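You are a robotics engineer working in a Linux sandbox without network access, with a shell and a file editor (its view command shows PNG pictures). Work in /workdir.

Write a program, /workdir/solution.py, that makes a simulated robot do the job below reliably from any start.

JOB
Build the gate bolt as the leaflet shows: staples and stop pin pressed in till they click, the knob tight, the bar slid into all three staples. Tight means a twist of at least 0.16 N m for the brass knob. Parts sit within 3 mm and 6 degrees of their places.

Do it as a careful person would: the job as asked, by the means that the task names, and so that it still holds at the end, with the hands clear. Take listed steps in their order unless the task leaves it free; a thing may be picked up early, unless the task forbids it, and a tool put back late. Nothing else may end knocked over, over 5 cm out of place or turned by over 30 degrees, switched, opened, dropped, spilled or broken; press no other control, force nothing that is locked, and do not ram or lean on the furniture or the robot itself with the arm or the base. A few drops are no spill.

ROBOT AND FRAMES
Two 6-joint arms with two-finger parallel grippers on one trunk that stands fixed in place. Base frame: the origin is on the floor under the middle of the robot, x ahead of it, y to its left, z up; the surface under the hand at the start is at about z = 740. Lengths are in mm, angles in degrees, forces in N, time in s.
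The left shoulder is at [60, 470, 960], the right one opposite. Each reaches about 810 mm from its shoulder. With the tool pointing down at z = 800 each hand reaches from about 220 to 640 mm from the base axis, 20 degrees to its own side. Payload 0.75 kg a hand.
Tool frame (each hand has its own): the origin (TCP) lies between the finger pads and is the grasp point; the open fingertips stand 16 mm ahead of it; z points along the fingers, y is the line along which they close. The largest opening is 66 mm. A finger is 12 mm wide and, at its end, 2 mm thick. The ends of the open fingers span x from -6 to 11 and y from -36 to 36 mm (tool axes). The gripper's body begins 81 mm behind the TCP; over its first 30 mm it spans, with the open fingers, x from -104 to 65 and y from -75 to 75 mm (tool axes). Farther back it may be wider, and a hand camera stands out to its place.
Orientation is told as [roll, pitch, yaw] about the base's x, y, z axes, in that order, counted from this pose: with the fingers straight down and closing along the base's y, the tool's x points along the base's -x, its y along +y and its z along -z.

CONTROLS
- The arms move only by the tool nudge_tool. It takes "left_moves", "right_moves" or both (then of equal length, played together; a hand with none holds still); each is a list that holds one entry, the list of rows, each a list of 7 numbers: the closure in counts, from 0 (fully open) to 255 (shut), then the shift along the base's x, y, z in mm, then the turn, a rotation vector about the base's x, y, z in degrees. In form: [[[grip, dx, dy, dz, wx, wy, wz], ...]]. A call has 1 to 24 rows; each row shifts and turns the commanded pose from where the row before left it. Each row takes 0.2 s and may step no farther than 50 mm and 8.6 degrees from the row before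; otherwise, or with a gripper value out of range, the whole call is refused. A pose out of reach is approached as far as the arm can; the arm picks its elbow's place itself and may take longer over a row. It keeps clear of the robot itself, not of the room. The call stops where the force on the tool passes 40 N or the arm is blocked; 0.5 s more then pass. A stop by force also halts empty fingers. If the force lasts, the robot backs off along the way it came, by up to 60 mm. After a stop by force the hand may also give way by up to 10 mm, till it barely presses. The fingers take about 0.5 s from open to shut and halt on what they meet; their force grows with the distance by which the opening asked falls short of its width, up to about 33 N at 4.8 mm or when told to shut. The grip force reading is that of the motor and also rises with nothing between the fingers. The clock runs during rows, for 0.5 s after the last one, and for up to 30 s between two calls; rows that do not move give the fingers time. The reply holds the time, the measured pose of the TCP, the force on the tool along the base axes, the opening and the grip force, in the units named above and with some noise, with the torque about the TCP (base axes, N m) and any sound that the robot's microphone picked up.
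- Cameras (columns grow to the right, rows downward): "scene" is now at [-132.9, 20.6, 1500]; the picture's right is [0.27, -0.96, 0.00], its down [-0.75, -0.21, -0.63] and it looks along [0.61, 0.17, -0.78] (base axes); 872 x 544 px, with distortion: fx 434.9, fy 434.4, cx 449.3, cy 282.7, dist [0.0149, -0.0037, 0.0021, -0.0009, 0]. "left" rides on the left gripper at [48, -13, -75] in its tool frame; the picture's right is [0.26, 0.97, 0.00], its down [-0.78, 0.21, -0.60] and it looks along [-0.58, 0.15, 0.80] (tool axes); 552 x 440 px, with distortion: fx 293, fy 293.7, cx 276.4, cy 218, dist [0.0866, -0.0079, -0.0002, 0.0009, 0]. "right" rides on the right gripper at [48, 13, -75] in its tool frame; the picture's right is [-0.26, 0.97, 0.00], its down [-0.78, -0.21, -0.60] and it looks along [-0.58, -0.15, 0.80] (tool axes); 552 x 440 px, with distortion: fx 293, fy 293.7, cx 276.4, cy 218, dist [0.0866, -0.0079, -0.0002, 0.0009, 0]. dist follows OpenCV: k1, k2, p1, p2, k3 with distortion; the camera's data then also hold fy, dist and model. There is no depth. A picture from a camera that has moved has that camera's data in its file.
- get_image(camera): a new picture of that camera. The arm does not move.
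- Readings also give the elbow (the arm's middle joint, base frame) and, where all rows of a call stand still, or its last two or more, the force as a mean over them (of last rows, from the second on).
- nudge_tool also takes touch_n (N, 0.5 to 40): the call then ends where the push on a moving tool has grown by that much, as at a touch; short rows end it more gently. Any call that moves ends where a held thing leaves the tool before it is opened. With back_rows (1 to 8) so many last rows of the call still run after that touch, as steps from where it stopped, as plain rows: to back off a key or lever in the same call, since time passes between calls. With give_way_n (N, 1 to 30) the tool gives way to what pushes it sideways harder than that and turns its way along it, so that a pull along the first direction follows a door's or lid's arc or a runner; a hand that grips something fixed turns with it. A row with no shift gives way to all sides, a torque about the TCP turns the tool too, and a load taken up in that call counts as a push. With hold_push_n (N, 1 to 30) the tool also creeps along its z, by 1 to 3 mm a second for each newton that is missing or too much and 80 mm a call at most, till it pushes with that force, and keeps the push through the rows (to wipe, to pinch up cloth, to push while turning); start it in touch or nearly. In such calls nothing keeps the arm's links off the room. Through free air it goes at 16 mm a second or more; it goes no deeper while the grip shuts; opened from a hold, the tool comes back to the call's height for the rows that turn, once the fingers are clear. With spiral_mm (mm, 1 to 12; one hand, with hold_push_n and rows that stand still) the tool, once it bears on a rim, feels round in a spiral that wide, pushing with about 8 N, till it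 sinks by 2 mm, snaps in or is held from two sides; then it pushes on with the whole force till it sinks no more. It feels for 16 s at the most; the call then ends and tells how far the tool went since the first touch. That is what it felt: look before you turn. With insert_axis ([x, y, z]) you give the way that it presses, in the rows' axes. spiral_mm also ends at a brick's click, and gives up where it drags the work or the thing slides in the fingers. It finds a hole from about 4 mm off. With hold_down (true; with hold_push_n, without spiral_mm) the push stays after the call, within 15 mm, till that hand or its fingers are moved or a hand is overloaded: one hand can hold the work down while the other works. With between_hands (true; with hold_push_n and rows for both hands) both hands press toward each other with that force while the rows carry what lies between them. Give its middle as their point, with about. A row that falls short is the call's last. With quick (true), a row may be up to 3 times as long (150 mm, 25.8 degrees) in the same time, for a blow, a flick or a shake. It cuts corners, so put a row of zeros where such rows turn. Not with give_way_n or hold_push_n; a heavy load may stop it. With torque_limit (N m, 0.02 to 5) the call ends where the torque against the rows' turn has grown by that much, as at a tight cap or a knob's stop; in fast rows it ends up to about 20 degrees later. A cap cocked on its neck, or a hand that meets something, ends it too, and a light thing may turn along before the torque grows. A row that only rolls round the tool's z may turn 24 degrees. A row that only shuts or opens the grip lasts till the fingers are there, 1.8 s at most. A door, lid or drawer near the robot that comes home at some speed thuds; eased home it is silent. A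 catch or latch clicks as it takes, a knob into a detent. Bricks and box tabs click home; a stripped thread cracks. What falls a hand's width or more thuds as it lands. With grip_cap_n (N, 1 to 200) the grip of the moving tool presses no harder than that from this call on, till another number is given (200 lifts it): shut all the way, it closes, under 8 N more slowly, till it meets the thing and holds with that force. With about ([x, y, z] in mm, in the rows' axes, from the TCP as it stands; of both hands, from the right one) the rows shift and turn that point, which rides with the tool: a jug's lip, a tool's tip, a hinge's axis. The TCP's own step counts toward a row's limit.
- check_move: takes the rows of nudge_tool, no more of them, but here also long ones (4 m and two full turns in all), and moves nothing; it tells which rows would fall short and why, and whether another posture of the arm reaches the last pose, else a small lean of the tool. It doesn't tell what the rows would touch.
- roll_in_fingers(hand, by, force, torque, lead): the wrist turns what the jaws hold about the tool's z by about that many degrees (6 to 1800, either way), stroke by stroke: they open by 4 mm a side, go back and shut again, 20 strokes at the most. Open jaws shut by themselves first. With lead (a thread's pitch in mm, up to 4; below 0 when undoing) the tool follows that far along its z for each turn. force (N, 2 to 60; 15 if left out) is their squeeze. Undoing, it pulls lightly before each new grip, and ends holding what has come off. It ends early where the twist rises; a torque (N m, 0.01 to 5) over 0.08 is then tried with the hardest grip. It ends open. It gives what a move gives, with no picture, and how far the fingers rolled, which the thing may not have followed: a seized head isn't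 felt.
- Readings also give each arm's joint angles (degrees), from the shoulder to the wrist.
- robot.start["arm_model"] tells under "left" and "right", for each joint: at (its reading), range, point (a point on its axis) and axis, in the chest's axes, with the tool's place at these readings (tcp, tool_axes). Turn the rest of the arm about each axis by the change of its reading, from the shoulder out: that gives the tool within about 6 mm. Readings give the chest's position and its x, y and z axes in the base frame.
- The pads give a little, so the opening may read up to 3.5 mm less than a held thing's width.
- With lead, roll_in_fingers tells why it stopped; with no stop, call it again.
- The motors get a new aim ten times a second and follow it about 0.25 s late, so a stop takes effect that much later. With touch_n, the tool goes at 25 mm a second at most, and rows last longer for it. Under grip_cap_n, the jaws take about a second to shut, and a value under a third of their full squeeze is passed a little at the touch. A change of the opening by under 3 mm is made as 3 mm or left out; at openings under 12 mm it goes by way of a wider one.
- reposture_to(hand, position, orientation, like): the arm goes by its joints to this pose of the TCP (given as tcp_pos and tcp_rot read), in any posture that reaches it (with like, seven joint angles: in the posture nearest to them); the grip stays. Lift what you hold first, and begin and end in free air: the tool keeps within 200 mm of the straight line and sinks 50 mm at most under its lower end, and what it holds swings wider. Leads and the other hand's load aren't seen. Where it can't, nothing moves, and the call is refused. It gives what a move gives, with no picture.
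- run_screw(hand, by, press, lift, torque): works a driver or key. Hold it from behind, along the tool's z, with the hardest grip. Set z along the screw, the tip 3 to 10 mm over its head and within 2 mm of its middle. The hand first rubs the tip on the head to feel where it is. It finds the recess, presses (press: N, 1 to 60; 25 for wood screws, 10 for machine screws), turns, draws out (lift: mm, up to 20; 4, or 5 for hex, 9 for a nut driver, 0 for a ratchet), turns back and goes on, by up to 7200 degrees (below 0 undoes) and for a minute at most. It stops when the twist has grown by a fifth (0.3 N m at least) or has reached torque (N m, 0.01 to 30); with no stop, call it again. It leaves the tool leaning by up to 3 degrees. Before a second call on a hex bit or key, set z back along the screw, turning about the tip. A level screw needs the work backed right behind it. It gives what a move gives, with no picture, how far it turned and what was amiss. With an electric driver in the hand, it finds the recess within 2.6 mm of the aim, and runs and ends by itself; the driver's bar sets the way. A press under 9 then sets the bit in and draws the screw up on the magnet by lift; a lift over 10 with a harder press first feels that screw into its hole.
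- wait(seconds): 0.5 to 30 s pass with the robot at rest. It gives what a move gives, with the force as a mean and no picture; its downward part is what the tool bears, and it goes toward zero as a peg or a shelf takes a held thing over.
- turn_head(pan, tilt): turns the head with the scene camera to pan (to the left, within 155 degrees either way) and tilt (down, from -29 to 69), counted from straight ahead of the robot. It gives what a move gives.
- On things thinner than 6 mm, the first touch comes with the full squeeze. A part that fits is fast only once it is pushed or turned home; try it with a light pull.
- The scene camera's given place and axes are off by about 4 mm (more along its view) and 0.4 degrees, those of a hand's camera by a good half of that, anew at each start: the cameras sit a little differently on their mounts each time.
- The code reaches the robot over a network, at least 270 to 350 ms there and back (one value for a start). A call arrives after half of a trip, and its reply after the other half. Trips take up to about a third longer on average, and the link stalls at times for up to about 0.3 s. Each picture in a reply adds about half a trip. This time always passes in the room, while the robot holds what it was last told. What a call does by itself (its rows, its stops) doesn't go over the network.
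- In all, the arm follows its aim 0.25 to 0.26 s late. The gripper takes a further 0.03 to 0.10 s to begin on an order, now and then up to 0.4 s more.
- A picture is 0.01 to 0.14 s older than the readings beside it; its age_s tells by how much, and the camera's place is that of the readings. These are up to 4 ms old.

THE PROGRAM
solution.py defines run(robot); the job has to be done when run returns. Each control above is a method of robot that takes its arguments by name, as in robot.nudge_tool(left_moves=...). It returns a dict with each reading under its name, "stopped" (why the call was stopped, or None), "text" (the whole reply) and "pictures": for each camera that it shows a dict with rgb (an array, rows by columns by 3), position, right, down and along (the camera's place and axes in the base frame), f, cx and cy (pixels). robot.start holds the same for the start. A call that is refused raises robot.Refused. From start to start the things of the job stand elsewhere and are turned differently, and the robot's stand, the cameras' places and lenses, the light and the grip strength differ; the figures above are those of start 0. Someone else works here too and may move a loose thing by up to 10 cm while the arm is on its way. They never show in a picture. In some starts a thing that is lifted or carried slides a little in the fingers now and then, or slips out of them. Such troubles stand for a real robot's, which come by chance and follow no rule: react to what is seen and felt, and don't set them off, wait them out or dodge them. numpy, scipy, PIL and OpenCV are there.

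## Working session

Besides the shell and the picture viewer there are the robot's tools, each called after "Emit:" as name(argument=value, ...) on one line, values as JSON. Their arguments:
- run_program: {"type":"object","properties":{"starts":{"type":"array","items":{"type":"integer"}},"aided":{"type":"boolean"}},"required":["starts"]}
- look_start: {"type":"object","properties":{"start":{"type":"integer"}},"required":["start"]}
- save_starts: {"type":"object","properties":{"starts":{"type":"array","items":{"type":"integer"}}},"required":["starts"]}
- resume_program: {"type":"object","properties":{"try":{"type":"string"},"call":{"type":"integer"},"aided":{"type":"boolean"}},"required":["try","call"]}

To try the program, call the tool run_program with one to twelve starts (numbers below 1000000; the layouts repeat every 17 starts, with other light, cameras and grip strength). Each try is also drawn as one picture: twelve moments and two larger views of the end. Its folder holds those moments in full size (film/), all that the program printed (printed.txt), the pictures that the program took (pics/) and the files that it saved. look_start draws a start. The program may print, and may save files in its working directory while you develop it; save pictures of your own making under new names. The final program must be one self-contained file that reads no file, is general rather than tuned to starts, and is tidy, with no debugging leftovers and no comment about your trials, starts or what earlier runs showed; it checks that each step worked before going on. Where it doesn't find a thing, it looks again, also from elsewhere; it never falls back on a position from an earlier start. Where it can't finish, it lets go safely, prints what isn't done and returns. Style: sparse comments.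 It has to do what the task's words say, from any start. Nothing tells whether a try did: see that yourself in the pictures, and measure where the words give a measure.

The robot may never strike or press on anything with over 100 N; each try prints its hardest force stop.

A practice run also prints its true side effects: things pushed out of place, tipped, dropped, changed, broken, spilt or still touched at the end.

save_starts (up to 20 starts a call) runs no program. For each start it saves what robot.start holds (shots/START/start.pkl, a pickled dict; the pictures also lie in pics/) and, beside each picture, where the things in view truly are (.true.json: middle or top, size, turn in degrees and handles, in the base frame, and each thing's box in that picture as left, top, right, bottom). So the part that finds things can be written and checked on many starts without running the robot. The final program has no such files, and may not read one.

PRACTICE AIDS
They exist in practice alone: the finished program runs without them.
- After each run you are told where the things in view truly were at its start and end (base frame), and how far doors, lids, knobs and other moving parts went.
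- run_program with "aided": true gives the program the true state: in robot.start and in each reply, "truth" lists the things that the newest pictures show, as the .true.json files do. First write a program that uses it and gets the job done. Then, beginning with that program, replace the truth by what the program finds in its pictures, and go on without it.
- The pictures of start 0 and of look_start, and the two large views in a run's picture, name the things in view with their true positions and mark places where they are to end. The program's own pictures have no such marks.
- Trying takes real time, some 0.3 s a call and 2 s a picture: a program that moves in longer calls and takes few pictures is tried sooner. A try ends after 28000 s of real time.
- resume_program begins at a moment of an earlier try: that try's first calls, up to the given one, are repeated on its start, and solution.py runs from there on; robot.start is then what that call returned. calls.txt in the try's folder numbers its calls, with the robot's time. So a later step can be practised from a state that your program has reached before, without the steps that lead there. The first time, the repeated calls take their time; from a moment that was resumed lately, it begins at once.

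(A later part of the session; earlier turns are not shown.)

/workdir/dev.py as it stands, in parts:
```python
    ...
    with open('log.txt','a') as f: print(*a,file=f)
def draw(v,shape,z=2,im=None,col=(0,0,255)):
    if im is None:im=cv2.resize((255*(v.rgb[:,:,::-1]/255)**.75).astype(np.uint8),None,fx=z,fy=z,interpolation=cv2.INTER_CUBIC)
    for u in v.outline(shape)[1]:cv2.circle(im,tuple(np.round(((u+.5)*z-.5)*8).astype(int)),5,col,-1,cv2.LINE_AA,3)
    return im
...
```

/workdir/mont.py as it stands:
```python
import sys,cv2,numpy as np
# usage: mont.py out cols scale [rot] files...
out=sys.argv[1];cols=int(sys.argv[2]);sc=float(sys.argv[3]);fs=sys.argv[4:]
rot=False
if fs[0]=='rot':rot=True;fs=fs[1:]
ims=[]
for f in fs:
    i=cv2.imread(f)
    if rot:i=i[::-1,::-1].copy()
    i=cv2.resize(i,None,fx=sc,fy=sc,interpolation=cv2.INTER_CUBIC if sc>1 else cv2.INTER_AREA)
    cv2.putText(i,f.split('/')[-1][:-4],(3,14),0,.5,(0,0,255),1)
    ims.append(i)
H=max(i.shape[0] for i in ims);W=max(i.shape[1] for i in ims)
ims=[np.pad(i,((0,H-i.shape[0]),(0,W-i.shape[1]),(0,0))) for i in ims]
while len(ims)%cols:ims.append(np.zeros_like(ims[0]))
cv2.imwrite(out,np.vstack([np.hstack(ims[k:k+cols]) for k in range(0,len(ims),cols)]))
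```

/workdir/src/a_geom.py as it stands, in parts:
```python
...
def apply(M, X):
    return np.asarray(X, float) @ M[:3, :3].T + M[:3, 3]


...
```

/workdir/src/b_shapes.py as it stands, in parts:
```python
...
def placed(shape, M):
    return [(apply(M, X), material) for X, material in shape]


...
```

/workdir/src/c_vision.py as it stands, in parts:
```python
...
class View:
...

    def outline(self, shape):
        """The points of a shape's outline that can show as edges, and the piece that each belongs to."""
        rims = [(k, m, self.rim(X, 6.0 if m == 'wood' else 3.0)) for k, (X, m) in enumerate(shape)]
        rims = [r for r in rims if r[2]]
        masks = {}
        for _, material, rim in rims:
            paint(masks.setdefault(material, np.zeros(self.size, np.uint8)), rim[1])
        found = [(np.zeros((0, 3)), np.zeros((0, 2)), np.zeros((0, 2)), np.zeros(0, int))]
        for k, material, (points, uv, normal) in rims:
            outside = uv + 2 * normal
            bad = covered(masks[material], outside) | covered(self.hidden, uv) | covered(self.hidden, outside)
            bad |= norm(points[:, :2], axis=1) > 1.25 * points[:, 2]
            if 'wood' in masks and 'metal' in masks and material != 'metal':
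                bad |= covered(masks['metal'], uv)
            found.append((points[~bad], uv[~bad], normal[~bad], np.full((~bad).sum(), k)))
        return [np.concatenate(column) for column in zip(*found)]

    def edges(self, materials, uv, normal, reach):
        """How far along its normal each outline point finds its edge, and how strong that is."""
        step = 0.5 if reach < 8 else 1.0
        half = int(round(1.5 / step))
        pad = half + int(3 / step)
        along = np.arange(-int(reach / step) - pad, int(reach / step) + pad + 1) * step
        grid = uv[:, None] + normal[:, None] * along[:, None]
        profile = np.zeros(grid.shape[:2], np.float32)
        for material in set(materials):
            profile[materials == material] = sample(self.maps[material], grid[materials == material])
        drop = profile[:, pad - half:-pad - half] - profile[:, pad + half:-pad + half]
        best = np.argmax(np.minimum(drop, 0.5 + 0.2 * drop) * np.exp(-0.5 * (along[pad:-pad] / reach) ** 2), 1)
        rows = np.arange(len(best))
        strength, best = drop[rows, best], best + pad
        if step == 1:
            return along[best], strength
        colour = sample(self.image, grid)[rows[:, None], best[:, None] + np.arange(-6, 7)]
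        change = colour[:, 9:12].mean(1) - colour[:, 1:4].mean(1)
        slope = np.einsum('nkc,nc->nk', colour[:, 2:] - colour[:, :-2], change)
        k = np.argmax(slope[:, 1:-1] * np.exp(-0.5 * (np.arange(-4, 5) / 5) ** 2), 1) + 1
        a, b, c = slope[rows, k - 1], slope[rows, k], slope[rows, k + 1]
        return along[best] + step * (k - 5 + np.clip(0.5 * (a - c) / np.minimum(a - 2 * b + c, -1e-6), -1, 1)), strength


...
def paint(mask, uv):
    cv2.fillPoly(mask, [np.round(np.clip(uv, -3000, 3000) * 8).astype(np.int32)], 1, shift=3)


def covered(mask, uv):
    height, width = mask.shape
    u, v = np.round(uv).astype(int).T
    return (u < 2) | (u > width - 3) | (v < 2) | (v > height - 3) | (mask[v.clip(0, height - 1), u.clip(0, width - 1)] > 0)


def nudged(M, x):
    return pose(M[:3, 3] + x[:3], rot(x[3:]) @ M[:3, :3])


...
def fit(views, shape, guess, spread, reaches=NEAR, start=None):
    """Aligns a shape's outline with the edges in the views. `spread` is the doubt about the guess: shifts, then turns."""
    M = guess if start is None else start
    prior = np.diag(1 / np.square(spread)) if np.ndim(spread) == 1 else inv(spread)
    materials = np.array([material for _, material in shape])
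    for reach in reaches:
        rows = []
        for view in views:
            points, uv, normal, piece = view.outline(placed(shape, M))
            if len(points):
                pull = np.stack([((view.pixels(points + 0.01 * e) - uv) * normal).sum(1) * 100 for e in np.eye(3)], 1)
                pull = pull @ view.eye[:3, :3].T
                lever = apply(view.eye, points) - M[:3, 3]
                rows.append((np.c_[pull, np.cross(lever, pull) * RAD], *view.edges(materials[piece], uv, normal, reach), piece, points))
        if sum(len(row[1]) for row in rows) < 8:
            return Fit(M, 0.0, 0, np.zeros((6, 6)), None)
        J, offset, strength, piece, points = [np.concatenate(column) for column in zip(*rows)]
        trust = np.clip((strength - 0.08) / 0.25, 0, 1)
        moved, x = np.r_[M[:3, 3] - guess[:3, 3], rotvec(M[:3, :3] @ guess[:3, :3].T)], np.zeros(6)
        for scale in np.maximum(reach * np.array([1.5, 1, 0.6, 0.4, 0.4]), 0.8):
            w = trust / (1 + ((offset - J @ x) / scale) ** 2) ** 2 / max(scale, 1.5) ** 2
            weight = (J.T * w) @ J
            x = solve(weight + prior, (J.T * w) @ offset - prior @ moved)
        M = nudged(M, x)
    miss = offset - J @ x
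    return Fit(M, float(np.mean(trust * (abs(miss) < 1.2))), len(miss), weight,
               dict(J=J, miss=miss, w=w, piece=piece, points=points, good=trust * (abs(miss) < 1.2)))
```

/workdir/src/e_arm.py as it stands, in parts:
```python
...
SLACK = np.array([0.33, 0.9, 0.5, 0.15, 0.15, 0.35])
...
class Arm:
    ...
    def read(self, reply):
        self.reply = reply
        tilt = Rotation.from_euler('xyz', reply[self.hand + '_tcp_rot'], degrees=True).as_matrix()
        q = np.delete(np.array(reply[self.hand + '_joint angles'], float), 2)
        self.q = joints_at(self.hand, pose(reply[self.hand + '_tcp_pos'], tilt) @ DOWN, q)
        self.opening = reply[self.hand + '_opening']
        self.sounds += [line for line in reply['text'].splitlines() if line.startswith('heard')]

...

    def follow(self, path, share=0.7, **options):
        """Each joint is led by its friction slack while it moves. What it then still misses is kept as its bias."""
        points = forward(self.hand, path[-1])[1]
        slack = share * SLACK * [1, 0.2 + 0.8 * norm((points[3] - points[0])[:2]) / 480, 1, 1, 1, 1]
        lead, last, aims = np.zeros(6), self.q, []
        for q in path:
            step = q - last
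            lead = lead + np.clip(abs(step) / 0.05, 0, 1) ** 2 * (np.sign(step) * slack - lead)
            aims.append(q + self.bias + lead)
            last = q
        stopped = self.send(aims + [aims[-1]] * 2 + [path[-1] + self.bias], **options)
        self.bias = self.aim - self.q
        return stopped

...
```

View /workdir/v/a.png

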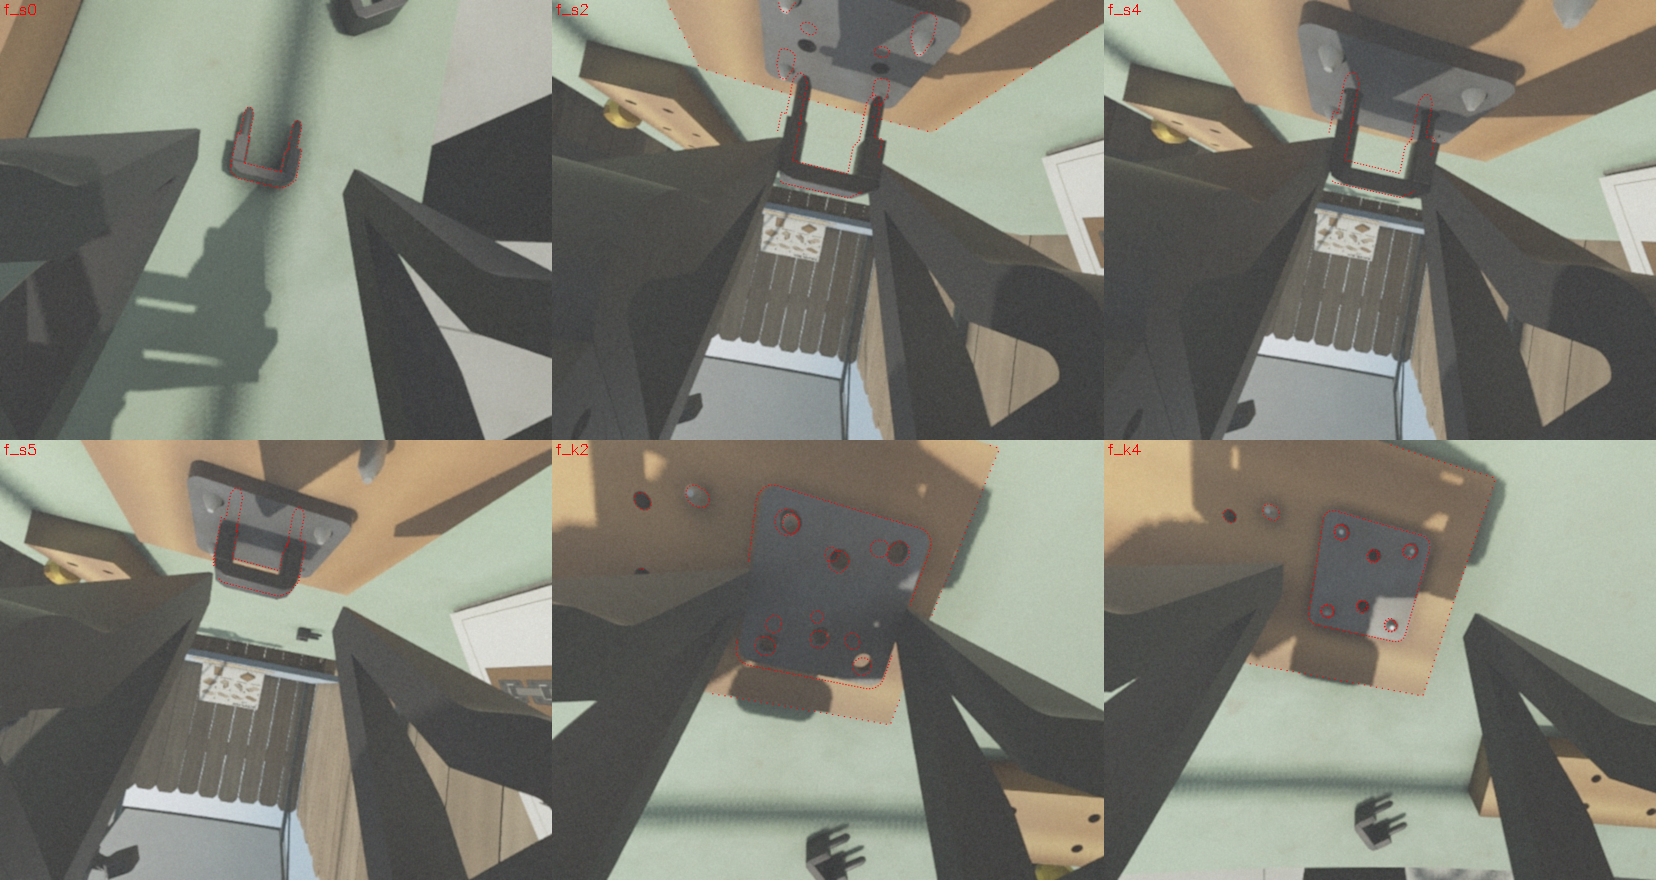

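```bash
cd /workdir && cp -r src src_old && python - <<'E'
import re
p='src/c_vision.py';s=open(p).read()
old=s[s.index("    def outline(self, shape):"):s.index("    def edges(self")]
new='''    def outline(self, shape, M):
        """The points of a shape's outline that can show as edges, and the piece that each belongs to."""
        rims = [(k, m, self.rim(apply(M, X), 6.0 if m == 'wood' else 3.0)) for k, (X, m) in enumerate(shape) if m != 'unseen']
        rims = [r for r in rims if r[2]]
        masks = {}
        for _, material, rim in rims:
            paint(masks.setdefault(material, np.zeros(self.size, np.uint8)), rim[1])
        found = [(np.zeros((0, 3)), np.zeros((0, 2)), np.zeros((0, 2)), np.zeros(0, int))]
        for material, mask in masks.items():
            points, uv, normal, piece = map(np.concatenate, zip(*[(*rim, [k] * len(rim[0])) for k, m, rim in rims if m == material]))
            outside = uv + 2 * normal
            bad = covered(mask, outside) | covered(self.hidden, uv) | covered(self.hidden, outside)
            bad |= norm(points[:, :2], axis=1) > 1.25 * points[:, 2]
            solids = [X for X, m in shape if m not in (material, 'hole')]
            if solids:
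                camera = inv(M) @ self.eye
                bad[~bad] = shaded(camera[:3, 3], apply(camera, points[~bad]), solids)
            found.append((points[~bad], uv[~bad], normal[~bad], piece[~bad]))
        return [np.concatenate(column) for column in zip(*found)]

'''
s=s.replace(old,new)
s=s.replace('''def nudged(M, x):''','''def shaded(eye, X, solids):
    """Which points lie behind or within one of the solids, each taken as a box."""
    lo, hi = np.array([S.min(0) for S in solids]) + 0.2, np.array([S.max(0) for S in solids]) - 0.2
    rate = 1 / (X - eye + 1e-9)[:, None]
    a, b = (lo - eye) * rate, (hi - eye) * rate
    return (np.minimum(a, b).max(2).clip(0) < np.maximum(a, b).min(2).clip(None, 1)).any(1)


def nudged(M, x):''')
s=s.replace("view.outline(placed(shape, M))","view.outline(shape, M)")
open(p,'w').write(s)
p='src/e_arm.py';s=open(p).read()
s=s.replace("def follow(self, path, share=0.7, **options):","def follow(self, path, **options):").replace("slack = share * SLACK *","slack = 0.85 * SLACK *")
open(p,'w').write(s)
p='dev.py';s=open(p).read()
s=s.replace("def draw(v,shape,z=2,im=None,col=(0,0,255)):","def draw(v,shape,z=2,im=None,col=(0,0,255),M=np.eye(4)):").replace("v.outline(shape)[1]","v.outline(shape,M)[1]")
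open(p,'w').write(s)
E
python mont.py v/a.png 4 0.8 $(ls runs/003_start3/pics/0{06,09,11,13,16,18,20}_left.png) runs/003_start3/pics/004_scene.png
```

```text
(no output)
```

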